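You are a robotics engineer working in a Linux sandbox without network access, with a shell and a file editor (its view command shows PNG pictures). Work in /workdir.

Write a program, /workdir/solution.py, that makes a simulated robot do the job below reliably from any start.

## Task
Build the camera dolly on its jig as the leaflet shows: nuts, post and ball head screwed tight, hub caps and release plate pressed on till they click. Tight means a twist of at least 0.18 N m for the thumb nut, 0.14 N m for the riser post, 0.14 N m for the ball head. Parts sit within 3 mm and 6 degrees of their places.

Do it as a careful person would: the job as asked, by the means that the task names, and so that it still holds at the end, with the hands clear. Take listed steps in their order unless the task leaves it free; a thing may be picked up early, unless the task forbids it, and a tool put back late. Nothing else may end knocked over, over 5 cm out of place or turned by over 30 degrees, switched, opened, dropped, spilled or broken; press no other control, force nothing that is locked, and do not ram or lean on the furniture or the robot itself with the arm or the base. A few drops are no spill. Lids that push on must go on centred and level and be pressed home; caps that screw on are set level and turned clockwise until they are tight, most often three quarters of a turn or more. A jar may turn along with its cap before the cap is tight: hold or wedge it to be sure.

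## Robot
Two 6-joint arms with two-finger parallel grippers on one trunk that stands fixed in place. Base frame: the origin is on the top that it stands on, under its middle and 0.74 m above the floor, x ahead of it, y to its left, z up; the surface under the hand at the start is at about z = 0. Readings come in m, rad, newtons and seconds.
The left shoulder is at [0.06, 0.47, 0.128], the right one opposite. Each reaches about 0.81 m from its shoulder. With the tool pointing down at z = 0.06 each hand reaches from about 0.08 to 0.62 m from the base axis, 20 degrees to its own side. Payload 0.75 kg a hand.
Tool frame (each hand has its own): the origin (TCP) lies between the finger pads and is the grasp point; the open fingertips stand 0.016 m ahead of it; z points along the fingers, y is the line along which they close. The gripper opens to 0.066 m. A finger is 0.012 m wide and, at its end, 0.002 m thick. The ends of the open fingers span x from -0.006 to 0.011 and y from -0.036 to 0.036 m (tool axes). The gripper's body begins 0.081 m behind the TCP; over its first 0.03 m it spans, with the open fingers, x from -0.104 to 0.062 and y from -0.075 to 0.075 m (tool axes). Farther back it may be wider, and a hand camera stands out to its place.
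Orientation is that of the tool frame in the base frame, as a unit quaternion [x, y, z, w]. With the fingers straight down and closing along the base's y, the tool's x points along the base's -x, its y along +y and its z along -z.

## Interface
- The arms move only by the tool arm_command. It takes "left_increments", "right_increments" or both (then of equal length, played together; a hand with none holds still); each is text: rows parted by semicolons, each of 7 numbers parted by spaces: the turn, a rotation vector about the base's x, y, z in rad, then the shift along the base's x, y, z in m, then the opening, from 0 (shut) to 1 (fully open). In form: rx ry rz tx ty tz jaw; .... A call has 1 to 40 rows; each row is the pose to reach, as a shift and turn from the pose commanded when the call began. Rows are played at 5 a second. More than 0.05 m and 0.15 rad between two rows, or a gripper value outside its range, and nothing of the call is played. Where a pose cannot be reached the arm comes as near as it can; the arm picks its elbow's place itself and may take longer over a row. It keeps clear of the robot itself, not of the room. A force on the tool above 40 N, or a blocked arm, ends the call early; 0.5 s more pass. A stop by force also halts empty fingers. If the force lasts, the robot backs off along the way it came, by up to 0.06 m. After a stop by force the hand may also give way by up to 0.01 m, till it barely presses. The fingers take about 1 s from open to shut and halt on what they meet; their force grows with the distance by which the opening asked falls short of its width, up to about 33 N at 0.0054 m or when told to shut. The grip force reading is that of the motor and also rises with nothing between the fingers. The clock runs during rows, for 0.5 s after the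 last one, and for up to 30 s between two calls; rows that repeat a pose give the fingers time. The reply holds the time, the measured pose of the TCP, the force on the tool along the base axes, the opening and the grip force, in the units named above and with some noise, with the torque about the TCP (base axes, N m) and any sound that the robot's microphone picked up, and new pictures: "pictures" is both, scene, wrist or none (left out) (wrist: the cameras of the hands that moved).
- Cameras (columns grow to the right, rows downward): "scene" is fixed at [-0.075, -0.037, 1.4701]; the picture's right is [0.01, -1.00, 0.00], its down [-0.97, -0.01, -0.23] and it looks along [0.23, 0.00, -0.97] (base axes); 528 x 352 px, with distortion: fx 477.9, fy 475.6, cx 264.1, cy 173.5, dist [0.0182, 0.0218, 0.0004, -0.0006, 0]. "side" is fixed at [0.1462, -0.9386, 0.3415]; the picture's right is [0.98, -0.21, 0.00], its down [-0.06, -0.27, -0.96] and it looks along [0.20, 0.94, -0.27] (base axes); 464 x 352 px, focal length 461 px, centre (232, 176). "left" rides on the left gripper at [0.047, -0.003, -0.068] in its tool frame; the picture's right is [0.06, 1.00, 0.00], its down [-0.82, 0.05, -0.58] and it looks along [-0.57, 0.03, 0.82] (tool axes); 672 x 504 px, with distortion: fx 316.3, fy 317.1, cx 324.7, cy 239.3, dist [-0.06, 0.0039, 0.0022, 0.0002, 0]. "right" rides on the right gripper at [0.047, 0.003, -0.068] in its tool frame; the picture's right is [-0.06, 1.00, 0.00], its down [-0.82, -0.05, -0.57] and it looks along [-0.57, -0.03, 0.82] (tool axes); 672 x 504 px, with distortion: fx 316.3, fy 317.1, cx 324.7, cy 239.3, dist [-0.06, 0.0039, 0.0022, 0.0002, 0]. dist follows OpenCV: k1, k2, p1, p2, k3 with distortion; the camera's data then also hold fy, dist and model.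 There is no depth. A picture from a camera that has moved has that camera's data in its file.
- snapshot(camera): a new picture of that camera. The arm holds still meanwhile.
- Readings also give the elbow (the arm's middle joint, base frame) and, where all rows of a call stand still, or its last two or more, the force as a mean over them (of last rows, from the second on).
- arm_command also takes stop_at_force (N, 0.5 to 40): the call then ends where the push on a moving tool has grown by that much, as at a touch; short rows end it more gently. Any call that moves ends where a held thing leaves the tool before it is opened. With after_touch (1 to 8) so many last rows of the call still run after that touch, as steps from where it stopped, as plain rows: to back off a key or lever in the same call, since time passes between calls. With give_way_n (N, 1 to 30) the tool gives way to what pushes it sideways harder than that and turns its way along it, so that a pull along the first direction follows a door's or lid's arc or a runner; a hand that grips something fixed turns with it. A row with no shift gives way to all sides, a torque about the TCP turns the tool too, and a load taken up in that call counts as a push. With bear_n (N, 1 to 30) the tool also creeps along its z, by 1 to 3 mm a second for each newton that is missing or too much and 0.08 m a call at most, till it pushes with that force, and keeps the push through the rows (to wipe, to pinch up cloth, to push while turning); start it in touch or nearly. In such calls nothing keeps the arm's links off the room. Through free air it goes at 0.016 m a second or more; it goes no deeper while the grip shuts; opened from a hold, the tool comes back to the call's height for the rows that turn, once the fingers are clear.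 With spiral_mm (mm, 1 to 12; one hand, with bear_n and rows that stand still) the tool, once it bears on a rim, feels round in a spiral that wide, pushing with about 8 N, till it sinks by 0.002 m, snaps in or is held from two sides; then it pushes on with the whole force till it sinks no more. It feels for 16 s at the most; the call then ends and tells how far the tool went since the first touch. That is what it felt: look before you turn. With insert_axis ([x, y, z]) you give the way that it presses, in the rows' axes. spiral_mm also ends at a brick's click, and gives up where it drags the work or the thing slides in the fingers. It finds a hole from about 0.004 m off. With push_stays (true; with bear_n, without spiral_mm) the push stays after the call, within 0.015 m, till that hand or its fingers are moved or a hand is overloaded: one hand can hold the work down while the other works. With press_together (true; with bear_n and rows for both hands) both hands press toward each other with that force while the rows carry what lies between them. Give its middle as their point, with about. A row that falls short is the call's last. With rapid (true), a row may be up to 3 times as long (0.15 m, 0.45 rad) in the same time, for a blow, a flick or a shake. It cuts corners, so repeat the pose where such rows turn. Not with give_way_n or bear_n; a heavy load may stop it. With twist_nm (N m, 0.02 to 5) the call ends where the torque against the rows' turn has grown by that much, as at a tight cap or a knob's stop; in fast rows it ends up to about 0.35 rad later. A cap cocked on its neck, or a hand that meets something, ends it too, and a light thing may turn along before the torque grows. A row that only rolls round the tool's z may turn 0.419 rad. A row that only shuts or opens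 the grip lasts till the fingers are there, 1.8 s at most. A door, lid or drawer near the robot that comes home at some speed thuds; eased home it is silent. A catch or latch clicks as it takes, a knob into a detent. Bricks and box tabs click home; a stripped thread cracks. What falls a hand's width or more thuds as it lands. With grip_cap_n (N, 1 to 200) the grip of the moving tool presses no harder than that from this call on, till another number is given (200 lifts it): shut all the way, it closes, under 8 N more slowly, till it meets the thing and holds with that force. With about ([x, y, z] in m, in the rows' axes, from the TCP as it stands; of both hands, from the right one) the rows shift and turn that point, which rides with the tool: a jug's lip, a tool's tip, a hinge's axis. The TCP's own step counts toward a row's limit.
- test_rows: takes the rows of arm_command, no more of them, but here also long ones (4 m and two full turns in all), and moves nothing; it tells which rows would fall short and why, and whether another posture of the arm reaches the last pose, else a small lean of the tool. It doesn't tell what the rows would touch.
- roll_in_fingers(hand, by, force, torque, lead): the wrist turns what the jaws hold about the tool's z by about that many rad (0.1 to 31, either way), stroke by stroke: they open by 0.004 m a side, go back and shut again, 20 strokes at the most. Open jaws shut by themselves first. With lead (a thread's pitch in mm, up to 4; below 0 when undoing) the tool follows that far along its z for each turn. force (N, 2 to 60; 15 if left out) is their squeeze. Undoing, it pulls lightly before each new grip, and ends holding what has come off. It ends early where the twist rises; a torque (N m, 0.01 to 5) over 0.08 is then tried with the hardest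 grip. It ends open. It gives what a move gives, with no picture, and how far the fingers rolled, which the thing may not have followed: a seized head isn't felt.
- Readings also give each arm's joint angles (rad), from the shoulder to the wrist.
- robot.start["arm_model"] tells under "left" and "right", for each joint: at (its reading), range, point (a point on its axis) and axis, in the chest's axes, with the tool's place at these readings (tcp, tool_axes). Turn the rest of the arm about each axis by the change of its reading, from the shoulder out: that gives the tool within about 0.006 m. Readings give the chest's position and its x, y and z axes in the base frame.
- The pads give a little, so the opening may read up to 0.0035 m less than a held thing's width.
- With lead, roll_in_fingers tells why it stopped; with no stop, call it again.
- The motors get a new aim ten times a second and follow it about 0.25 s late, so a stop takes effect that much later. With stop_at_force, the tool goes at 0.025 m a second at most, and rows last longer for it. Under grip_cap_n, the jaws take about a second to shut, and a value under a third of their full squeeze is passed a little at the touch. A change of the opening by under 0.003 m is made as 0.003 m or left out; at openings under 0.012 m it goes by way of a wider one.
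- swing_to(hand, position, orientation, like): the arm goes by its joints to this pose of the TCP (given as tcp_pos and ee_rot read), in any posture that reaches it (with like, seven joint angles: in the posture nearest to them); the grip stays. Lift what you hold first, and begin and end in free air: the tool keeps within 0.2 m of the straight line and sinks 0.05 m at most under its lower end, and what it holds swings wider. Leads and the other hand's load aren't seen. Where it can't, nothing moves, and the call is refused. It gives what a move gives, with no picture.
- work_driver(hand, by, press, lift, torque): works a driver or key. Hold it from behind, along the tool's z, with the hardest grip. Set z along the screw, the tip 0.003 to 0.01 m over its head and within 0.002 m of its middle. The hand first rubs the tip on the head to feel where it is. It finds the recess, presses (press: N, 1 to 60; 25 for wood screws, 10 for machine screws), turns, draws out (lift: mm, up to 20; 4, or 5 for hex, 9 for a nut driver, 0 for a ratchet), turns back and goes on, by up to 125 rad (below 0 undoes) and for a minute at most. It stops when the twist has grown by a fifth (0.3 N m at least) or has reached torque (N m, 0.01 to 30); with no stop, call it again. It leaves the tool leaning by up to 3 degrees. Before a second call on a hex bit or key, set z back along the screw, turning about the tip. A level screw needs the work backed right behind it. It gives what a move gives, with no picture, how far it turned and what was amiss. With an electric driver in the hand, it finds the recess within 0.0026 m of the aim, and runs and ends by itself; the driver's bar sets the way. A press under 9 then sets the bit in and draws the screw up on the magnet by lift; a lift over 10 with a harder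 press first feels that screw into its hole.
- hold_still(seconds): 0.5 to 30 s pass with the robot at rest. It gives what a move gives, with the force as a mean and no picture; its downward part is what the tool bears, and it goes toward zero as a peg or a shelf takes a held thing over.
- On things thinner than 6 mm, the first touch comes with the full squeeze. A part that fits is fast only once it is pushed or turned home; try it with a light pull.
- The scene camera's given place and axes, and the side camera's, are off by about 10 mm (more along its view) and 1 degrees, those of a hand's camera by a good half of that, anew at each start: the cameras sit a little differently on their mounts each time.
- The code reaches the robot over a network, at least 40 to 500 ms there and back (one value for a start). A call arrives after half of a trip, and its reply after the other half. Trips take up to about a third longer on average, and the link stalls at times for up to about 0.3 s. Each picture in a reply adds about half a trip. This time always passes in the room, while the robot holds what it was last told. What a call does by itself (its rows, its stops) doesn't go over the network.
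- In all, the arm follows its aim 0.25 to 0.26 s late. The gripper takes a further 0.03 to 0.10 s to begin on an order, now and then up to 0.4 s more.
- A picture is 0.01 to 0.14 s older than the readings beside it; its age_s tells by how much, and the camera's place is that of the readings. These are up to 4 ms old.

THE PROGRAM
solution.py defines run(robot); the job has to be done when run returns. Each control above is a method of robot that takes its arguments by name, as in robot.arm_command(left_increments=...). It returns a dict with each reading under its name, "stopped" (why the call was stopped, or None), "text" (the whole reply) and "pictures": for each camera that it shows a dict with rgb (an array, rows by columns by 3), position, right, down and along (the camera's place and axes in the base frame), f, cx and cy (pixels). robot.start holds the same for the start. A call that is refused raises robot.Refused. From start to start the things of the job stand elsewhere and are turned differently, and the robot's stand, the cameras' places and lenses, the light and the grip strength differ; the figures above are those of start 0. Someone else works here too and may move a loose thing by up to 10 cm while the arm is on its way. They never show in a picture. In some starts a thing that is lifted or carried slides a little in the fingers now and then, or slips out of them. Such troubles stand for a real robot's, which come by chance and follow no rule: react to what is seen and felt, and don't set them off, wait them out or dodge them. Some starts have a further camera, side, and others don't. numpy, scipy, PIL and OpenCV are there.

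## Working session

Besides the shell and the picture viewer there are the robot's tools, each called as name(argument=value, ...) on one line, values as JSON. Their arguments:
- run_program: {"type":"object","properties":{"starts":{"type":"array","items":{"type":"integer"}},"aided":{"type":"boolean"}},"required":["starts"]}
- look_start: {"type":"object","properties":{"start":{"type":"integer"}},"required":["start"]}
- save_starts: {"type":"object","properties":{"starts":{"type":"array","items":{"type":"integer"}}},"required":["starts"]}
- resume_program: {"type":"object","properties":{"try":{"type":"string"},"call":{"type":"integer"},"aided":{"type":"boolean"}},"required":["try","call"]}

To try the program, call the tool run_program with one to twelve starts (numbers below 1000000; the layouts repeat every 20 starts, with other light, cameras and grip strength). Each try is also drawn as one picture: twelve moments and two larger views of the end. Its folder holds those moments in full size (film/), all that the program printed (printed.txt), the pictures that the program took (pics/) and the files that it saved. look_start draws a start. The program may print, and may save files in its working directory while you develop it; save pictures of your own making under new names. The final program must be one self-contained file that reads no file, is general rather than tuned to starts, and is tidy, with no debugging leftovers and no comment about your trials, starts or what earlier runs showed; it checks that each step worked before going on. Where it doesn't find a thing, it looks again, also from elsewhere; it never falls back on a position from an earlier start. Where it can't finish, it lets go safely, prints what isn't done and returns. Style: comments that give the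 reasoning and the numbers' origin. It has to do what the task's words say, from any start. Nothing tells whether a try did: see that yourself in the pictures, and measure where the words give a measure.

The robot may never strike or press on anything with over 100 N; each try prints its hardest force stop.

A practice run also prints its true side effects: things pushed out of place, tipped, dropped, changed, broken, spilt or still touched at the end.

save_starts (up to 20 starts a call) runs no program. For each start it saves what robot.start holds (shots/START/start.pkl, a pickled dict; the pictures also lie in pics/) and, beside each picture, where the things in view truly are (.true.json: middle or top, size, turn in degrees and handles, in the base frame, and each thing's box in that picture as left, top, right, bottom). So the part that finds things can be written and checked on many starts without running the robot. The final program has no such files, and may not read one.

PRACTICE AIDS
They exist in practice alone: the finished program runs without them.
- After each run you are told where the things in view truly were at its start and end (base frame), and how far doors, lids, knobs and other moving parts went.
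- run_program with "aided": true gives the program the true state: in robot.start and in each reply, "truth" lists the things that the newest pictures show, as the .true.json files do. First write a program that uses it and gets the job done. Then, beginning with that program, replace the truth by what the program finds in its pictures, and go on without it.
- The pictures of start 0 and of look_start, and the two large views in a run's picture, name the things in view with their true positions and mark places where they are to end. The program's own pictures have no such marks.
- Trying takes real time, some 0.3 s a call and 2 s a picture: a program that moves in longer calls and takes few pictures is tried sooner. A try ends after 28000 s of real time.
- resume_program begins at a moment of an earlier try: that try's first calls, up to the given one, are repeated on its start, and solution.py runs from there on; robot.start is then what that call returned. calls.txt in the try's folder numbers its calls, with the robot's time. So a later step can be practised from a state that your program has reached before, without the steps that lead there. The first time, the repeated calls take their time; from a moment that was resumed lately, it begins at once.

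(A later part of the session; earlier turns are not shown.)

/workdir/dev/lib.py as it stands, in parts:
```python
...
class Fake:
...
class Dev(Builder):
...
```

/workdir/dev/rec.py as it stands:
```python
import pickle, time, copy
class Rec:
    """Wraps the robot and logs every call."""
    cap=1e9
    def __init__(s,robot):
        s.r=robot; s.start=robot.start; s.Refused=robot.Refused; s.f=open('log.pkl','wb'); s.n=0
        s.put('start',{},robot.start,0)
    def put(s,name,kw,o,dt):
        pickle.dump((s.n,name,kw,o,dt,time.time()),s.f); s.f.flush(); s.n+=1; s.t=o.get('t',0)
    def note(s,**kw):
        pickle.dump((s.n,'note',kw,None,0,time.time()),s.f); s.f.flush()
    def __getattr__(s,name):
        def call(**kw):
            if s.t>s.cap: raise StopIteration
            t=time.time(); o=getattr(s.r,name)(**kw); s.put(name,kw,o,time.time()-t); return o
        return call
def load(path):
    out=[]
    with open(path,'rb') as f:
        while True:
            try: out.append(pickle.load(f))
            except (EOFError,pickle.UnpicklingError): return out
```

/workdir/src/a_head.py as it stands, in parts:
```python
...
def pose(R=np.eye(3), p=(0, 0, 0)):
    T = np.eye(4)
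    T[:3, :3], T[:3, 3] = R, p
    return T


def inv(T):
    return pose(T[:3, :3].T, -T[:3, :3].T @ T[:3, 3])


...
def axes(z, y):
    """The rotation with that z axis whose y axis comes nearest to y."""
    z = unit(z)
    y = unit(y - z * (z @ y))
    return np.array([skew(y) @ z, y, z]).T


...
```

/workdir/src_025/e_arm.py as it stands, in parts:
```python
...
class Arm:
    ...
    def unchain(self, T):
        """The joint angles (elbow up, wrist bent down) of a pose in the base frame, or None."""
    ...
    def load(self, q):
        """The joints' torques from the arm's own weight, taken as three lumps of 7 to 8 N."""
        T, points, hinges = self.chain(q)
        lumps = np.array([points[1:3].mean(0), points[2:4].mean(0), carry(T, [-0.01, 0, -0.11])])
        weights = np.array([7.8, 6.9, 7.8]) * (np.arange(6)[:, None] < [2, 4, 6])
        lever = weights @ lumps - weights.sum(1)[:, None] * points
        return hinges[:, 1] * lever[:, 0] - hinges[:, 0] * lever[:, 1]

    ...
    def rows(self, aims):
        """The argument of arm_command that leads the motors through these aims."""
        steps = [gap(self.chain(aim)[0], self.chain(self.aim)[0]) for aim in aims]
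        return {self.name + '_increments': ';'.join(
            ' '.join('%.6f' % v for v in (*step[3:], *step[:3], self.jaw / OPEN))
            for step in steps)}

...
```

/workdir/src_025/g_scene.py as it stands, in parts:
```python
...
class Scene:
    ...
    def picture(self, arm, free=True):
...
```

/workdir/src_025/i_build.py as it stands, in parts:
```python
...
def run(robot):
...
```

run_program(starts=[60,61,62,63,64,65,66,67,68,69,70,71])

```text
start 60: the program ran to its end; ended at 1159 s after 540 calls; force stops 0; side effects: none; picture: runs/025_start60/film.png
truly, at the start (base frame, m): dolly axle middle [0.35, 0.089, 0.019], turned 161.0 degrees; skate wheel middle [0.32, 0.175, 0.037], turned 0.0 degrees; skate wheel middle [0.32, -0.125, 0.037], turned 0.0 degrees; dolly axle middle [0.433, -0.2, 0.019], turned -132.0 degrees; skate wheel middle [0.32, 0.245, 0.037], turned 0.0 degrees; skate wheel middle [0.32, -0.195, 0.037], turned 0.0 degrees; thumb nut middle [0.188, 0.256, 0.018], turned 120.0 degrees; hub cap middle [0.235, 0.175, 0.019], turned 19.0 degrees; hub cap middle [0.235, -0.125, 0.019], turned 19.0 degrees; thumb nut middle [0.291, -0.383, 0.012], turned 86.0 degrees; hub cap middle [0.235, 0.245, 0.019], turned 19.0 degrees; hub cap middle [0.235, -0.195, 0.019], turned 19.0 degrees; riser post middle [0.439, 0.389, 0.024], turned 122.0 degrees; ball head middle [0.494, -0.363, 0.023], turned -126.0 degrees; release plate middle [0.148, -0.149, 0.007], turned 2.0 degrees; dolly deck middle [0.315, 0.025, 0.051], turned -90.0 degrees
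truly, at the end (base frame, m): dolly axle middle [0.247, 0.026, 0.05], turned 89.0 degrees; skate wheel middle [0.383, 0.072, 0.049], turned 180.0 degrees; skate wheel middle [0.383, -0.02, 0.05], turned 180.0 degrees; dolly axle middle [0.383, 0.026, 0.05], turned 90.0 degrees; skate wheel middle [0.247, 0.072, 0.049], turned 179.0 degrees; skate wheel middle [0.246, -0.02, 0.05], turned -1.0 degrees; thumb nut middle [0.383, 0.025, 0.065], turned -100.0 degrees; hub cap middle [0.383, 0.092, 0.05], turned 3.0 degrees; hub cap middle [0.383, -0.041, 0.05], turned 3.0 degrees; thumb nut middle [0.247, 0.026, 0.065], turned -158.0 degrees; hub cap middle [0.248, 0.092, 0.05], turned 170.0 degrees; hub cap middle [0.246, -0.041, 0.05], turned 169.0 degrees; riser post middle [0.315, 0.026, 0.067], turned 156.0 degrees; ball head middle [0.315, 0.026, 0.11], turned -91.0 degrees; release plate middle [0.315, 0.026, 0.142], turned -90.0 degrees; white plug middle [0.319, -0.455, 0.006], turned -179.0 degrees
axle: the axle is not where it was

start 61: the program ran to its end; ended at 1159 s after 566 calls; force stops 0; side effects: none; picture: runs/025_start61/film.png
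truly, at the start (base frame, m): dolly axle middle [0.452, 0.173, 0.019], turned -108.0 degrees; skate wheel middle [0.32, 0.175, 0.037], turned 0.0 degrees; skate wheel middle [0.32, -0.125, 0.037], turned 0.0 degrees; dolly axle middle [0.473, -0.298, 0.015], turned 113.0 degrees; skate wheel middle [0.32, 0.245, 0.037], turned 0.0 degrees; skate wheel middle [0.32, -0.195, 0.037], turned 0.0 degrees; thumb nut middle [0.185, 0.282, 0.018], turned -119.0 degrees; hub cap middle [0.235, 0.175, 0.019], turned 19.0 degrees; hub cap middle [0.235, -0.125, 0.019], turned 19.0 degrees; thumb nut middle [0.306, -0.325, 0.018], turned -122.0 degrees; hub cap middle [0.235, 0.245, 0.019], turned 19.0 degrees; hub cap middle [0.235, -0.195, 0.019], turned 19.0 degrees; riser post middle [0.274, 0.304, 0.024], turned -79.0 degrees; ball head middle [0.372, -0.371, 0.029], turned 167.0 degrees; release plate middle [0.143, -0.078, 0.007], turned -139.0 degrees; dolly deck middle [0.315, 0.025, 0.051], turned -90.0 degrees
truly, at the end (base frame, m): dolly axle middle [0.383, 0.025, 0.05], turned -90.0 degrees; skate wheel middle [0.383, 0.071, 0.049], turned 0.0 degrees; skate wheel middle [0.383, -0.021, 0.05], turned -180.0 degrees; dolly axle middle [0.246, 0.025, 0.05], turned -90.0 degrees; skate wheel middle [0.246, 0.072, 0.049], turned 180.0 degrees; skate wheel middle [0.246, -0.021, 0.05], turned 0.0 degrees; thumb nut middle [0.383, 0.025, 0.065], turned 21.0 degrees; hub cap middle [0.383, 0.091, 0.05], turned 180.0 degrees; hub cap middle [0.383, -0.042, 0.05], turned 2.0 degrees; thumb nut middle [0.247, 0.026, 0.065], turned 50.0 degrees; hub cap middle [0.246, 0.092, 0.05], turned 3.0 degrees; hub cap middle [0.246, -0.041, 0.05], turned 10.0 degrees; riser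 post middle [0.315, 0.025, 0.067], turned -153.0 degrees; ball head middle [0.315, 0.025, 0.11], turned -89.0 degrees; release plate middle [0.315, 0.025, 0.142], turned 91.0 degrees; white plug middle [0.319, -0.455, 0.006], turned -179.0 degrees
ball head: the ball head is not where it was
release plate: there is no clear way
release plate: there is no clear way
release plate: there is no clear way

start 62: the program ran to its end; ended at 1245 s after 591 calls; force stops 0; side effects: none; picture: runs/025_start62/film.png
truly, at the start (base frame, m): dolly axle middle [0.47, 0.094, 0.019], turned 27.0 degrees; skate wheel middle [0.37, 0.125, 0.037], turned 0.0 degrees; skate wheel middle [0.37, -0.175, 0.037], turned 0.0 degrees; dolly axle middle [0.465, -0.215, 0.019], turned -90.0 degrees; skate wheel middle [0.37, 0.195, 0.037], turned 0.0 degrees; skate wheel middle [0.37, -0.245, 0.037], turned 0.0 degrees; thumb nut middle [0.393, 0.39, 0.014], turned 5.0 degrees; hub cap middle [0.285, 0.125, 0.019], turned 19.0 degrees; hub cap middle [0.285, -0.175, 0.019], turned 19.0 degrees; thumb nut middle [0.388, -0.438, 0.014], turned 4.0 degrees; hub cap middle [0.285, 0.195, 0.019], turned 19.0 degrees; hub cap middle [0.285, -0.245, 0.019], turned 19.0 degrees; riser post middle [0.463, 0.34, 0.024], turned 59.0 degrees; ball head middle [0.524, -0.245, 0.025], turned -84.0 degrees; release plate middle [0.25, -0.107, 0.018], turned -137.0 degrees; dolly deck middle [0.365, -0.025, 0.051], turned -90.0 degrees
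truly, at the end (base frame, m): dolly axle middle [0.296, -0.025, 0.05], turned -91.0 degrees; skate wheel middle [0.432, 0.022, 0.049], turned 0.0 degrees; skate wheel middle [0.432, -0.072, 0.05], turned 180.0 degrees; dolly axle middle [0.432, -0.026, 0.05], turned 90.0 degrees; skate wheel middle [0.297, 0.021, 0.049], turned 179.0 degrees; skate wheel middle [0.296, -0.071, 0.05], turned -1.0 degrees; thumb nut middle [0.297, -0.025, 0.065], turned -36.0 degrees; hub cap middle [0.432, 0.041, 0.05], turned 1.0 degrees; hub cap middle [0.296, -0.092, 0.05], turned 3.0 degrees; thumb nut middle [0.433, -0.026, 0.065], turned -56.0 degrees; hub cap middle [0.297, 0.041, 0.05], turned 176.0 degrees; hub cap middle [0.432, -0.092, 0.05], turned 1.0 degrees; riser post middle [0.365, -0.025, 0.067], turned -25.0 degrees; ball head middle [0.365, -0.025, 0.11], turned 90.0 degrees; release plate middle [0.365, -0.025, 0.142], turned -90.0 degrees; white plug middle [0.369, -0.505, 0.006], turned -179.0 degrees
hub cap: the hub cap is not where it was

start 63: the program ran to its end; ended at 1030 s after 503 calls; force stops 0; side effects: none; picture: runs/025_start63/film.png
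truly, at the start (base frame, m): dolly axle middle [0.464, 0.234, 0.018], turned -155.0 degrees; skate wheel middle [0.32, 0.125, 0.037], turned 0.0 degrees; skate wheel middle [0.32, -0.175, 0.037], turned 0.0 degrees; dolly axle middle [0.375, -0.416, 0.019], turned -81.0 degrees; skate wheel middle [0.32, 0.195, 0.037], turned 0.0 degrees; skate wheel middle [0.32, -0.245, 0.037], turned 0.0 degrees; thumb nut middle [0.274, 0.255, 0.018], turned 99.0 degrees; hub cap middle [0.235, 0.125, 0.019], turned 19.0 degrees; hub cap middle [0.235, -0.175, 0.019], turned 19.0 degrees; thumb nut middle [0.431, -0.433, 0.012], turned 2.0 degrees; hub cap middle [0.235, 0.195, 0.019], turned 19.0 degrees; hub cap middle [0.235, -0.245, 0.019], turned 19.0 degrees; riser post middle [0.249, 0.325, 0.024], turned -156.0 degrees; ball head middle [0.504, -0.285, 0.02], turned -108.0 degrees; release plate middle [0.241, -0.298, 0.018], turned 100.0 degrees; dolly deck middle [0.315, -0.025, 0.051], turned -90.0 degrees
truly, at the end (base frame, m): dolly axle middle [0.247, -0.025, 0.05], turned 90.0 degrees; skate wheel middle [0.382, 0.021, 0.049], turned 0.0 degrees; skate wheel middle [0.382, -0.071, 0.05], turned 180.0 degrees; dolly axle middle [0.382, -0.025, 0.05], turned 90.0 degrees; skate wheel middle [0.247, 0.021, 0.049], turned -180.0 degrees; skate wheel middle [0.247, -0.071, 0.05], turned 0.0 degrees; thumb nut middle [0.383, -0.026, 0.065], turned -143.0 degrees; hub cap middle [0.247, 0.042, 0.05], turned 37.0 degrees; hub cap middle [0.247, -0.091, 0.05], turned 171.0 degrees; thumb nut middle [0.247, -0.026, 0.065], turned 94.0 degrees; hub cap middle [0.382, 0.041, 0.05], turned 178.0 degrees; hub cap middle [0.382, -0.092, 0.05], turned 1.0 degrees;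 riser post middle [0.315, -0.026, 0.067], turned -59.0 degrees; ball head middle [0.315, -0.026, 0.11], turned -89.0 degrees; release plate middle [0.315, -0.026, 0.142], turned 91.0 degrees; white plug middle [0.319, -0.505, 0.006], turned -179.0 degrees

start 64: the program ran to its end; ended at 1124 s after 546 calls; force stops 0; side effects: none; picture: runs/025_start64/film.png
truly, at the start (base frame, m): dolly axle middle [0.423, 0.09, 0.019], turned 60.0 degrees; skate wheel middle [0.32, 0.125, 0.037], turned 0.0 degrees; skate wheel middle [0.32, -0.175, 0.037], turned 0.0 degrees; dolly axle middle [0.415, -0.215, 0.019], turned -90.0 degrees; skate wheel middle [0.32, 0.195, 0.037], turned 0.0 degrees; skate wheel middle [0.32, -0.245, 0.037], turned 0.0 degrees; thumb nut middle [0.251, 0.325, 0.018], turned 38.0 degrees; hub cap middle [0.235, 0.125, 0.019], turned 19.0 degrees; hub cap middle [0.235, -0.175, 0.019], turned 19.0 degrees; thumb nut middle [0.292, -0.308, 0.018], turned 103.0 degrees; hub cap middle [0.235, 0.195, 0.019], turned 19.0 degrees; hub cap middle [0.235, -0.245, 0.019], turned 19.0 degrees; riser post middle [0.185, 0.181, 0.024], turned 5.0 degrees; ball head middle [0.488, -0.293, 0.024], turned -126.0 degrees; release plate middle [0.19, -0.398, 0.018], turned -104.0 degrees; dolly deck middle [0.315, -0.025, 0.051], turned -90.0 degrees
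truly, at the end (base frame, m): dolly axle middle [0.248, -0.024, 0.05], turned 89.0 degrees; skate wheel middle [0.384, 0.022, 0.049], turned -1.0 degrees; skate wheel middle [0.383, -0.073, 0.049], turned -1.0 degrees; dolly axle middle [0.384, -0.026, 0.05], turned -91.0 degrees; skate wheel middle [0.249, 0.023, 0.049], turned 179.0 degrees; skate wheel middle [0.247, -0.07, 0.05], turned -1.0 degrees; thumb nut middle [0.248, -0.024, 0.065], turned 141.0 degrees; hub cap middle [0.385, 0.041, 0.05], turned 179.0 degrees; hub cap middle [0.247, -0.09, 0.05], turned 0.0 degrees; thumb nut middle [0.384, -0.026, 0.065], turned -101.0 degrees; hub cap middle [0.249, 0.043, 0.05], turned 1.0 degrees; hub cap middle [0.383, -0.092, 0.05], turned 1.0 degrees; riser post middle [0.316, -0.025, 0.067], turned 118.0 degrees; ball head middle [0.316, -0.025, 0.11], turned -90.0 degrees; release plate middle [0.316, -0.025, 0.142], turned 89.0 degrees; white plug middle [0.319, -0.505, 0.006], turned -179.0 degrees
axle: the axle is not where it was

start 65: the program ran to its end; ended at 1436 s after 577 calls; force stops 0; side effects: none; picture: runs/025_start65/film.png
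truly, at the start (base frame, m): dolly axle middle [0.441, 0.087, 0.019], turned 86.0 degrees; skate wheel middle [0.32, 0.075, 0.037], turned 0.0 degrees; skate wheel middle [0.32, -0.225, 0.037], turned 0.0 degrees; dolly axle middle [0.391, -0.336, 0.019], turned 109.0 degrees; skate wheel middle [0.32, 0.145, 0.037], turned 0.0 degrees; skate wheel middle [0.32, -0.295, 0.037], turned 0.0 degrees; thumb nut middle [0.154, 0.073, 0.007], turned -153.0 degrees; hub cap middle [0.235, 0.075, 0.019], turned 19.0 degrees; hub cap middle [0.235, -0.225, 0.019], turned 19.0 degrees; thumb nut middle [0.472, -0.472, 0.009], turned 123.0 degrees; hub cap middle [0.235, 0.145, 0.019], turned 19.0 degrees; hub cap middle [0.235, -0.295, 0.019], turned 19.0 degrees; riser post middle [0.325, 0.213, 0.024], turned -39.0 degrees; ball head middle [0.483, -0.332, 0.02], turned 17.0 degrees; release plate middle [0.181, -0.151, 0.018], turned 93.0 degrees; dolly deck middle [0.315, -0.075, 0.051], turned -90.0 degrees
truly, at the end (base frame, m): dolly axle middle [0.247, -0.074, 0.05], turned 89.0 degrees; skate wheel middle [0.248, -0.028, 0.049], turned 179.0 degrees; skate wheel middle [0.382, -0.122, 0.05], turned 179.0 degrees; dolly axle middle [0.383, -0.076, 0.05], turned 89.0 degrees; skate wheel middle [0.384, -0.03, 0.049], turned -1.0 degrees; skate wheel middle [0.246, -0.12, 0.05], turned -1.0 degrees; thumb nut middle [0.383, -0.076, 0.065], turned 11.0 degrees; hub cap middle [0.384, -0.01, 0.05], turned 178.0 degrees; hub cap middle [0.246, -0.14, 0.05], turned 0.0 degrees; thumb nut middle [0.247, -0.074, 0.065], turned -36.0 degrees; hub cap middle [0.249, -0.007, 0.05], turned 52.0 degrees; hub cap middle [0.382, -0.143, 0.05], turned 0.0 degrees; riser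 post middle [0.315, -0.075, 0.067], turned -66.0 degrees; ball head middle [0.315, -0.075, 0.11], turned -91.0 degrees; release plate middle [0.315, -0.075, 0.142], turned 89.0 degrees; white plug middle [0.319, -0.555, 0.006], turned -179.0 degrees
hub cap: the hub cap is not where it was
riser post: the riser post is not where it was
riser post: the riser post is not where it was
riser post: the left arm was stopped: stopped in row 5 (left hand): the held thing left the tool; the commanded pose is now the measured one

start 66: the program ran to its end; ended at 1252 s after 547 calls; force stops 0; side effects: none; picture: runs/025_start66/film.png
truly, at the start (base frame, m): dolly axle middle [0.438, 0.244, 0.019], turned -56.0 degrees; skate wheel middle [0.32, 0.175, 0.037], turned 0.0 degrees; skate wheel middle [0.32, -0.125, 0.037], turned 0.0 degrees; dolly axle middle [0.387, -0.236, 0.019], turned 0.0 degrees; skate wheel middle [0.32, 0.245, 0.037], turned 0.0 degrees; skate wheel middle [0.32, -0.195, 0.037], turned 0.0 degrees; thumb nut middle [0.346, 0.391, 0.018], turned 111.0 degrees; hub cap middle [0.235, 0.175, 0.019], turned 19.0 degrees; hub cap middle [0.235, -0.125, 0.019], turned 19.0 degrees; thumb nut middle [0.356, -0.313, 0.018], turned -71.0 degrees; hub cap middle [0.235, 0.245, 0.019], turned 19.0 degrees; hub cap middle [0.235, -0.195, 0.019], turned 19.0 degrees; riser post middle [0.448, 0.376, 0.024], turned 130.0 degrees; ball head middle [0.446, -0.316, 0.028], turned 101.0 degrees; release plate middle [0.252, -0.247, 0.018], turned 152.0 degrees; dolly deck middle [0.315, 0.025, 0.051], turned -90.0 degrees
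truly, at the end (base frame, m): dolly axle middle [0.383, 0.024, 0.05], turned -90.0 degrees; skate wheel middle [0.383, 0.07, 0.049], turned 0.0 degrees; skate wheel middle [0.382, -0.022, 0.05], turned 180.0 degrees; dolly axle middle [0.247, 0.026, 0.05], turned 90.0 degrees; skate wheel middle [0.247, 0.072, 0.05], turned -180.0 degrees; skate wheel middle [0.247, -0.02, 0.05], turned 0.0 degrees; thumb nut middle [0.383, 0.024, 0.065], turned -161.0 degrees; hub cap middle [0.247, 0.092, 0.05], turned 4.0 degrees; hub cap middle [0.247, -0.041, 0.05], turned 2.0 degrees; thumb nut middle [0.247, 0.026, 0.065], turned 108.0 degrees; hub cap middle [0.383, 0.091, 0.05], turned 178.0 degrees; hub cap middle [0.382, -0.042, 0.05], turned 3.0 degrees; riser post middle [0.315, 0.025, 0.067], turned 164.0 degrees; ball head middle [0.315, 0.025, 0.11], turned -90.0 degrees; release plate middle [0.327, -0.292, 0.018], turned 45.0 degrees; white plug middle [0.319, -0.455, 0.006], turned -179.0 degrees
release plate: the release plate has swung round in the fingers
release plate: something lies where a part was to be set down
release plate: something lies where a part was to be set down
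release plate: something lies where a part was to be set down
release plate: something lies where a part was to be set down
release plate: something lies where a part was to be set down
release plate: something lies where a part was to be set down
release plate: something lies where a part was to be set down
release plate: something lies where a part was to be set down
release plate: something lies where a part was to be set down
release plate: something lies where a part was to be set down
release plate: something lies where a part was to be set down
release plate: something lies where a part was to be set down
release plate: something lies where a part was to be set down
release plate: something lies where a part was to be set down
Stopped, as the release plate could not be put on. Not mounted: 1 x release plate

start 67: the program ran to its end; ended at 1183 s after 561 calls; force stops 1, the hardest at 40 N; side effects: none; picture: runs/025_start67/film.png
truly, at the start (base frame, m): dolly axle middle [0.445, 0.175, 0.019], turned 124.0 degrees; skate wheel middle [0.32, 0.225, 0.037], turned 0.0 degrees; skate wheel middle [0.32, -0.075, 0.037], turned 0.0 degrees; dolly axle middle [0.415, -0.115, 0.019], turned -90.0 degrees; skate wheel middle [0.32, 0.295, 0.037], turned 0.0 degrees; skate wheel middle [0.32, -0.145, 0.037], turned 0.0 degrees; thumb nut middle [0.231, 0.335, 0.018], turned -102.0 degrees; hub cap middle [0.235, 0.225, 0.019], turned 19.0 degrees; hub cap middle [0.235, -0.075, 0.019], turned 19.0 degrees; thumb nut middle [0.289, -0.302, 0.018], turned -117.0 degrees; hub cap middle [0.235, 0.295, 0.019], turned 19.0 degrees; hub cap middle [0.235, -0.145, 0.019], turned 19.0 degrees; riser post middle [0.369, 0.439, 0.024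], turned 135.0 degrees; ball head middle [0.47, -0.267, 0.028], turned 18.0 degrees; release plate middle [0.15, -0.164, 0.013], turned -58.0 degrees; dolly deck middle [0.315, 0.075, 0.051], turned -90.0 degrees
truly, at the end (base frame, m): dolly axle middle [0.383, 0.075, 0.05], turned 90.0 degrees; skate wheel middle [0.383, 0.122, 0.05], turned 0.0 degrees; skate wheel middle [0.247, 0.029, 0.05], turned 0.0 degrees; dolly axle middle [0.247, 0.075, 0.05], turned -90.0 degrees; skate wheel middle [0.247, 0.121, 0.049], turned -180.0 degrees; skate wheel middle [0.383, 0.029, 0.049], turned 0.0 degrees; thumb nut middle [0.383, 0.075, 0.065], turned 26.0 degrees; hub cap middle [0.383, 0.142, 0.05], turned 178.0 degrees; hub cap middle [0.383, 0.009, 0.05], turned 176.0 degrees; thumb nut middle [0.247, 0.076, 0.065], turned 52.0 degrees; hub cap middle [0.247, 0.141, 0.05], turned 178.0 degrees; hub cap middle [0.247, 0.008, 0.05], turned 153.0 degrees; riser post middle [0.315, 0.076, 0.067], turned 173.0 degrees; ball head middle [0.315, 0.076, 0.11], turned -90.0 degrees; release plate middle [0.315, 0.076, 0.142], turned 90.0 degrees; white plug middle [0.319, -0.405, 0.006], turned -179.0 degrees
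hub cap: the hub cap is not where it was
ball head: the ball head is not where it was

start 68: the program ran to its end; ended at 1223 s after 511 calls; force stops 0; side effects: none; picture: runs/025_start68/film.png
truly, at the start (base frame, m): dolly axle middle [0.384, 0.155, 0.019], turned -82.0 degrees; skate wheel middle [0.32, 0.075, 0.037], turned 0.0 degrees; skate wheel middle [0.32, -0.225, 0.037], turned 0.0 degrees; dolly axle middle [0.497, -0.322, 0.011], turned -13.0 degrees; skate wheel middle [0.32, 0.145, 0.037], turned 0.0 degrees; skate wheel middle [0.32, -0.295, 0.037], turned 0.0 degrees; thumb nut middle [0.432, 0.268, 0.018], turned -73.0 degrees; hub cap middle [0.235, 0.075, 0.019], turned 19.0 degrees; hub cap middle [0.235, -0.225, 0.019], turned 19.0 degrees; thumb nut middle [0.3, -0.402, 0.018], turned -38.0 degrees; hub cap middle [0.235, 0.145, 0.019], turned 19.0 degrees; hub cap middle [0.235, -0.295, 0.019], turned 19.0 degrees; riser post middle [0.239, 0.254, 0.024], turned -27.0 degrees; ball head middle [0.394, -0.413, 0.031], turned -112.0 degrees; release plate middle [0.243, -0.355, 0.018], turned -109.0 degrees; dolly deck middle [0.315, -0.075, 0.051], turned -90.0 degrees
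truly, at the end (base frame, m): dolly axle middle [0.247, -0.074, 0.05], turned -90.0 degrees; skate wheel middle [0.247, -0.027, 0.049], turned 180.0 degrees; skate wheel middle [0.382, -0.122, 0.05], turned 179.0 degrees; dolly axle middle [0.383, -0.076, 0.05], turned 89.0 degrees; skate wheel middle [0.384, -0.03, 0.049], turned -1.0 degrees; skate wheel middle [0.247, -0.12, 0.05], turned 0.0 degrees; thumb nut middle [0.247, -0.074, 0.065], turned 6.0 degrees; hub cap middle [0.384, -0.009, 0.05], turned 50.0 degrees; hub cap middle [0.382, -0.142, 0.05], turned 174.0 degrees; thumb nut middle [0.383, -0.076, 0.065], turned 136.0 degrees; hub cap middle [0.247, -0.007, 0.05], turned 148.0 degrees; hub cap middle [0.247, -0.14, 0.05], turned 170.0 degrees; riser post middle [0.315, -0.075, 0.067], turned -36.0 degrees; ball head middle [0.315, -0.075, 0.11], turned -91.0 degrees; release plate middle [0.315, -0.075, 0.142], turned -91.0 degrees; white plug middle [0.319, -0.555, 0.006], turned -179.0 degrees
riser post: the riser post is not where it was

start 69: the program ran to its end; ended at 1186 s after 567 calls; force stops 0; side effects: none; picture: runs/025_start69/film.png
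truly, at the start (base frame, m): dolly axle middle [0.487, 0.32, 0.019], turned -124.0 degrees; skate wheel middle [0.37, 0.225, 0.037], turned 0.0 degrees; skate wheel middle [0.37, -0.075, 0.037], turned 0.0 degrees; dolly axle middle [0.44, -0.189, 0.019], turned 173.0 degrees; skate wheel middle [0.37, 0.295, 0.037], turned 0.0 degrees; skate wheel middle [0.37, -0.145, 0.037], turned 0.0 degrees; thumb nut middle [0.399, 0.427, 0.018], turned 143.0 degrees; hub cap middle [0.285, 0.225, 0.019], turned 19.0 degrees; hub cap middle [0.285, -0.075, 0.019], turned 19.0 degrees; thumb nut middle [0.397, -0.309, 0.018], turned 56.0 degrees; hub cap middle [0.285, 0.295, 0.019], turned 19.0 degrees; hub cap middle [0.285, -0.145, 0.019], turned 19.0 degrees; riser post middle [0.27, 0.356, 0.024], turned 147.0 degrees; ball head middle [0.491, -0.275, 0.031], turned 113.0 degrees; release plate middle [0.191, -0.055, 0.007], turned -156.0 degrees; dolly deck middle [0.365, 0.075, 0.051], turned -90.0 degrees
truly, at the end (base frame, m): dolly axle middle [0.433, 0.076, 0.05], turned 90.0 degrees; skate wheel middle [0.433, 0.122, 0.049], turned 0.0 degrees; skate wheel middle [0.297, 0.029, 0.049], turned 180.0 degrees; dolly axle middle [0.297, 0.075, 0.05], turned -90.0 degrees; skate wheel middle [0.297, 0.121, 0.049], turned 180.0 degrees; skate wheel middle [0.433, 0.03, 0.05], turned 0.0 degrees; thumb nut middle [0.433, 0.075, 0.065], turned -129.0 degrees; hub cap middle [0.433, 0.142, 0.05], turned 12.0 degrees; hub cap middle [0.297, 0.009, 0.05], turned 179.0 degrees; thumb nut middle [0.297, 0.076, 0.065], turned -111.0 degrees; hub cap middle [0.298, 0.142, 0.05], turned 177.0 degrees; hub cap middle [0.433, 0.009, 0.05], turned 9.0 degrees; riser post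 middle [0.365, 0.076, 0.067], turned -72.0 degrees; ball head middle [0.365, 0.076, 0.11], turned -91.0 degrees; release plate middle [0.365, 0.076, 0.142], turned -92.0 degrees; red plug middle [0.361, 0.545, 0.007], turned -2.0 degrees
thumb nut: the thumb nut cannot be brought to its place
thumb nut: the thumb nut is not where it was
riser post: the left arm was stopped: stopped in row 4 (left hand): the held thing left the tool; the commanded pose is now the measured one

start 70: the program ran to its end; ended at 1250 s after 593 calls; force stops 0; side effects: none; picture: runs/025_start70/film.png
truly, at the start (base frame, m): dolly axle middle [0.307, 0.104, 0.019], turned 160.0 degrees; skate wheel middle [0.32, 0.175, 0.037], turned 0.0 degrees; skate wheel middle [0.32, -0.125, 0.037], turned 0.0 degrees; dolly axle middle [0.423, -0.26, 0.019], turned 179.0 degrees; skate wheel middle [0.32, 0.245, 0.037], turned 0.0 degrees; skate wheel middle [0.32, -0.195, 0.037], turned 0.0 degrees; thumb nut middle [0.436, 0.417, 0.018], turned -142.0 degrees; hub cap middle [0.235, 0.175, 0.019], turned 19.0 degrees; hub cap middle [0.235, -0.125, 0.019], turned 19.0 degrees; thumb nut middle [0.342, -0.408, 0.007], turned -5.0 degrees; hub cap middle [0.235, 0.245, 0.019], turned 19.0 degrees; hub cap middle [0.235, -0.195, 0.019], turned 19.0 degrees; riser post middle [0.31, 0.415, 0.024], turned -132.0 degrees; ball head middle [0.446, -0.35, 0.031], turned 39.0 degrees; release plate middle [0.166, -0.271, 0.017], turned 124.0 degrees; dolly deck middle [0.315, 0.025, 0.051], turned -90.0 degrees
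truly, at the end (base frame, m): dolly axle middle [0.384, 0.024, 0.05], turned 90.0 degrees; skate wheel middle [0.384, 0.07, 0.05], turned 0.0 degrees; skate wheel middle [0.384, -0.022, 0.05], turned 180.0 degrees; dolly axle middle [0.248, 0.025, 0.05], turned -90.0 degrees; skate wheel middle [0.248, 0.071, 0.049], turned 180.0 degrees; skate wheel middle [0.248, -0.021, 0.05], turned 0.0 degrees; thumb nut middle [0.384, 0.024, 0.065], turned -93.0 degrees; hub cap middle [0.385, 0.091, 0.05], turned 178.0 degrees; hub cap middle [0.384, -0.042, 0.05], turned 0.0 degrees; thumb nut middle [0.248, 0.025, 0.065], turned -173.0 degrees; hub cap middle [0.248, 0.092, 0.05], turned 172.0 degrees; hub cap middle [0.248, -0.041, 0.05], turned 2.0 degrees; riser post middle [0.316, 0.025, 0.067], turned 145.0 degrees; ball head middle [0.316, 0.025, 0.11], turned -90.0 degrees; release plate middle [0.316, 0.025, 0.142], turned 90.0 degrees; white plug middle [0.319, -0.455, 0.006], turned -179.0 degrees
wheel: the right arm was stopped: stopped in row 5 (right hand): the held thing left the tool; the commanded pose is now the measured one
release plate: the left arm was stopped: stopped in row 5 (left hand): the held thing left the tool; the commanded pose is now the measured one
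release plate: the left arm was stopped: stopped in row 7 (left hand): the held thing left the tool; the commanded pose is now the measured one

start 71: the program ran to its end; ended at 1211 s after 562 calls; force stops 1, the hardest at 40 N; side effects: none; picture: runs/025_start71/film.png
truly, at the start (base frame, m): dolly axle middle [0.41, 0.191, 0.019], turned 66.0 degrees; skate wheel middle [0.32, 0.225, 0.037], turned 0.0 degrees; skate wheel middle [0.32, -0.075, 0.037], turned 0.0 degrees; dolly axle middle [0.497, -0.272, 0.011], turned 126.0 degrees; skate wheel middle [0.32, 0.295, 0.037], turned 0.0 degrees; skate wheel middle [0.32, -0.145, 0.037], turned 0.0 degrees; thumb nut middle [0.162, 0.285, 0.012], turned -137.0 degrees; hub cap middle [0.235, 0.225, 0.019], turned 19.0 degrees; hub cap middle [0.235, -0.075, 0.019], turned 19.0 degrees; thumb nut middle [0.346, -0.241, 0.018], turned -70.0 degrees; hub cap middle [0.235, 0.295, 0.019], turned 19.0 degrees; hub cap middle [0.235, -0.145, 0.019], turned 19.0 degrees; riser post middle [0.499, 0.381, 0.013], turned -6.0 degrees; ball head middle [0.402, -0.143, 0.031], turned 8.0 degrees; release plate middle [0.166, -0.285, 0.017], turned 61.0 degrees; dolly deck middle [0.315, 0.075, 0.051], turned -90.0 degrees
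truly, at the end (base frame, m): dolly axle middle [0.383, 0.075, 0.05], turned 90.0 degrees; skate wheel middle [0.383, 0.121, 0.049], turned 0.0 degrees; skate wheel middle [0.247, 0.029, 0.05], turned 0.0 degrees; dolly axle middle [0.247, 0.075, 0.05], turned -90.0 degrees; skate wheel middle [0.247, 0.121, 0.05], turned 0.0 degrees; skate wheel middle [0.383, 0.029, 0.05], turned 0.0 degrees; thumb nut middle [0.247, 0.076, 0.065], turned -88.0 degrees; hub cap middle [0.383, 0.142, 0.05], turned 176.0 degrees; hub cap middle [0.247, 0.009, 0.05], turned 3.0 degrees; thumb nut middle [0.383, 0.076, 0.065], turned 146.0 degrees; hub cap middle [0.246, 0.142, 0.05], turned 177.0 degrees; hub cap middle [0.383, 0.009, 0.05], turned 2.0 degrees; riser post middle [0.315, 0.076, 0.067], turned 87.0 degrees; ball head middle [0.315, 0.076, 0.11], turned -90.0 degrees; release plate middle [0.315, 0.076, 0.142], turned -90.0 degrees; red plug middle [0.311, 0.545, 0.007], turned -2.0 degrees
axle: the axle is not where it was
```

```bash
cd /workdir; ls runs/025_start66/pics | grep png | tail -24 | tr '\n' ' '; tail -48 runs/025_start66/calls.txt | tr '\n' ';' | sed 's/arm_command/ac/g'; cat dev/cs.py
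```

```text
484_right.png 485_right.png 490_right.png 496_right.png 500_left.png 505_left.png 550_left.png 552_right.png 557_right.png 559_right.png 561_right.png 565_right.png 567_right.png 569_right.png 571_right.png 573_right.png 575_right.png 577_right.png 580_right.png 582_right.png 585_right.png 587_right.png 590_right.png 598_right.png 500 1046.6 s swing_to;501 1048.6 s ac;502 1054.7 s ac;503 1061.4 s ac;504 1062.5 s swing_to;505 1064.5 s ac;506 1065.9 s ac;507 1067.3 s ac;508 1073.3 s ac;509 1075.5 s ac;510 1086.8 s ac;511 1089.2 s ac;512 1093.6 s ac;513 1096.3 s ac;514 1107.8 s ac;515 1109.2 s ac;516 1111.5 s ac;517 1122.8 s ac;518 1124.8 s ac;519 1132.5 s ac;520 1134.7 s ac;521 1139.8 s ac;522 1141.5 s ac;523 1146.2 s ac;524 1147.9 s ac;525 1156.9 s ac;526 1158.5 s ac;527 1168.1 s ac;528 1169.8 s ac;529 1173.9 s ac;530 1175.5 s ac;531 1178.4 s ac;532 1180.1 s ac;533 1189.9 s ac;534 1190.9 s ac;535 1192.6 s ac;536 1201.9 s ac;537 1203.5 s ac;538 1213.4 s ac;539 1220.0 s ac;540 1229.5 s ac;541 1238.2 s ac;542 1241.0 s ac;543 1241.8 s swing_to;544 1246.9 s ac;545 1248.3 s ac;546 1250.5 s ac;547 1251.7 s ac;"""cs.py RUN a b [scale]: contact sheet of a run's saved pictures numbered a..b"""
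import cv2,glob,sys,numpy as np
run,a,b=sys.argv[1],int(sys.argv[2]),int(sys.argv[3]); k=float(sys.argv[4]) if len(sys.argv)>4 else 0.5
fs=[f for f in sorted(glob.glob('/workdir/runs/%s/pics/*.png'%run)) if a<=int(f.split('/')[-1].split('_')[0])<=b]
ims=[cv2.resize((255*(cv2.imread(f)/255.)**0.7).astype(np.uint8),(int(672*k),int(504*k)),interpolation=cv2.INTER_AREA) for f in fs]
for im,f in zip(ims,fs): cv2.putText(im,f.split('/')[-1][:-4],(5,20),0,0.6,(0,255,255),2)
n=max(1,int(2/k+0.01))
while len(ims)%n: ims.append(0*ims[0])
cv2.imwrite('/workdir/v/a.png',np.vstack([np.hstack(ims[i:i+n]) for i in range(0,len(ims),n)]))
```

View /workdir/runs/025_start66/film.png

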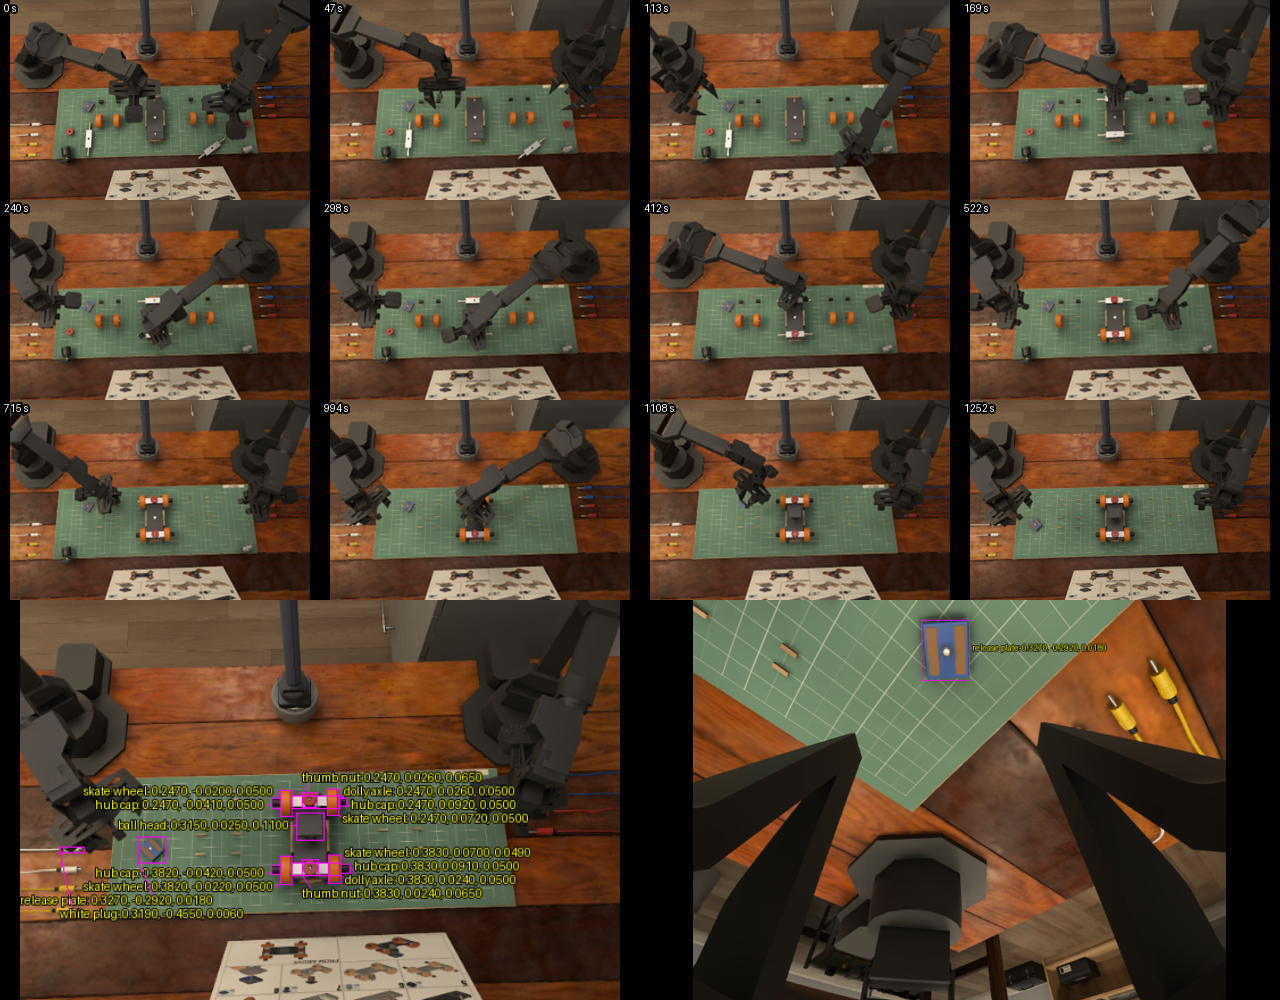

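```bash
cd /workdir/dev; python3 cs.py 025_start66 552 582 0.5
```

```text
(no output)
```

View /workdir/v/a.png

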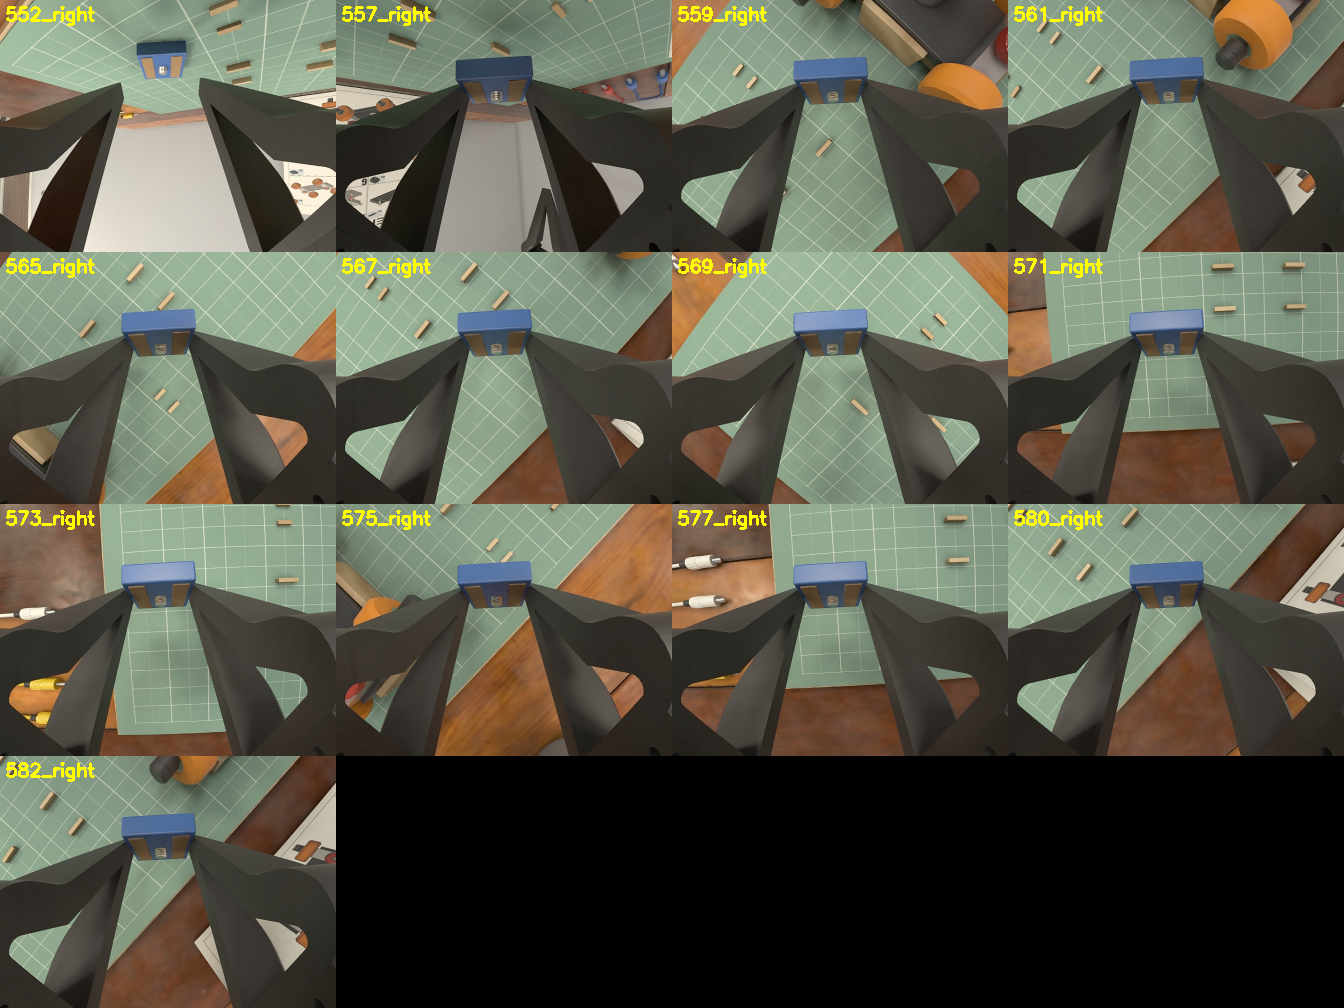

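```bash
cd /workdir; cat runs/025_start66/pics/557_right.json; echo; ls shots | tr '\n' ' '; ls shots/6; cat dev/q1.py; cat dev/pv.py | head -40
```

```text
{"position": [0.2061, 0.1481, 0.0959], "right": [-0.6882, 0.7231, 0.0594], "down": [0.1513, 0.063, 0.9865], "along": [0.7096, 0.6879, -0.1527], "f": 316.3, "cx": 324.7, "cy": 239.3, "fy": 317.1, "dist": [-0.06, 0.0039, 0.0022, 0.0002, 0], "model": "radial", "age_s": 0.038}
0 1 10 11 12 13 14 15 16 17 18 19 2 3 4 5 6 7 8 9 pics
start.pkl
from p1 import *
def scene(n):
    """the scene as surveyed in the latest run on that layout"""
    run=[r for r in sorted(glob.glob('/workdir/runs/0[12]*_start*')) if int(r.split('start')[1])%20==n%20 and os.path.exists(r+'/c00.ck') or r.endswith('start%d'%n) and glob.glob(r+'/c*.ck')][-1]
    return restore(sorted(glob.glob(run+'/c*.ck'))[0])
"""pv.py RUN n... : wrist pictures of these calls"""
from rec import load
import sys,cv2,numpy as np
from cam import save,sheet
ns=[int(x) for x in sys.argv[2:]]; ims=[]
for n,name,kw,o,dt,tm in load('/workdir/runs/%s/log.pkl'%sys.argv[1]):
    if n in ns and o is not None:
        for p in (o.get('pictures') or {}).values():
            im=cv2.resize((255*(p['rgb']/255.)**0.7).astype(np.uint8),None,fx=.65,fy=.65,interpolation=cv2.INTER_AREA); cv2.putText(im,str(n),(5,22),0,0.7,(255,255,0),2); ims.append(im)
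save('a',sheet(ims,min(3,len(ims))))
```

```bash
cd /workdir/dev; cat > ur.py <<'E'
"""views of an unaided run, from its saved pictures, calibrated as the program did"""
from lib import *
import lib,json,sys
def pic(f):
    p=json.load(open(f[:-3]+'json')); p['rgb']=cv2.imread(f)[...,::-1].copy(); return p
def unaided(run,upto=9999):
    n=int(run.split('start')[1]); st=pickle.load(open('/workdir/shots/%d/start.pkl'%(n%20),'rb'))
    d='/workdir/runs/%s/pics/'%run; fs=[f for f in sorted(glob.glob(d+'*.png')) if f.endswith(('left.png','right.png'))]
    for h in ('left','right'):
        f=[f for f in fs if f.endswith(h+'.png')][0]; st['pictures'][h]=pic(f)
    s=Dev(Fake(st)); V={}
    for f in fs:
        k,h=f[len(d):-4].split('_'); k=int(k)
        if k>upto: break
        a=s.arms[h=='right']; p=pic(f)
        C=pose(axes(np.array(p['along']),np.array(p['down'])),p['position'])
        q=a.unchain(C@inv(a.nominal_camera))
        a.q,a.fresh=q,p; V[k]=s.picture(a); V[k].n=k
    return s,V
E
ls ../runs/025_start66/pics | head -8; cat > z5.py <<'E'
from ur import *
s,V=unaided('025_start66')
print([k for k,v in V.items() if not v.on_grid])
for a in s.arms: a.robot=None
pickle.dump((s.arms,{k:v for k,v in V.items() if k>=550}),open('/tmp/u66.pkl','wb'))
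for a in s.arms: print(a.calibration*1e3)
E
time python3 z5.py
```

```text
000_left.json
000_left.png
000_right.json
000_right.png
000_scene.json
000_scene.png
000_side.json
000_side.png
[]
[  -0.65   -2.05   -0.37   11.45  -10.54   37.40    0.00   -0.12   -0.02   -0.62   -1.36   -0.01    3.30   -1.52   -4.13   -2.33   -8.62   -1.02 -317.07  -23.77    0.34   -0.20    3.66    1.85]
[  -0.16    5.01   -1.77   -7.97    8.67    9.53    0.00    0.16   -0.29   -1.07   -1.40    0.08   -5.98    0.35    0.30   -3.88   -6.55    0.22 -313.58  -24.08   -0.92    0.63   -4.83    2.45]
real	0m8.360s
user	0m7.717s
sys	0m1.065s
```

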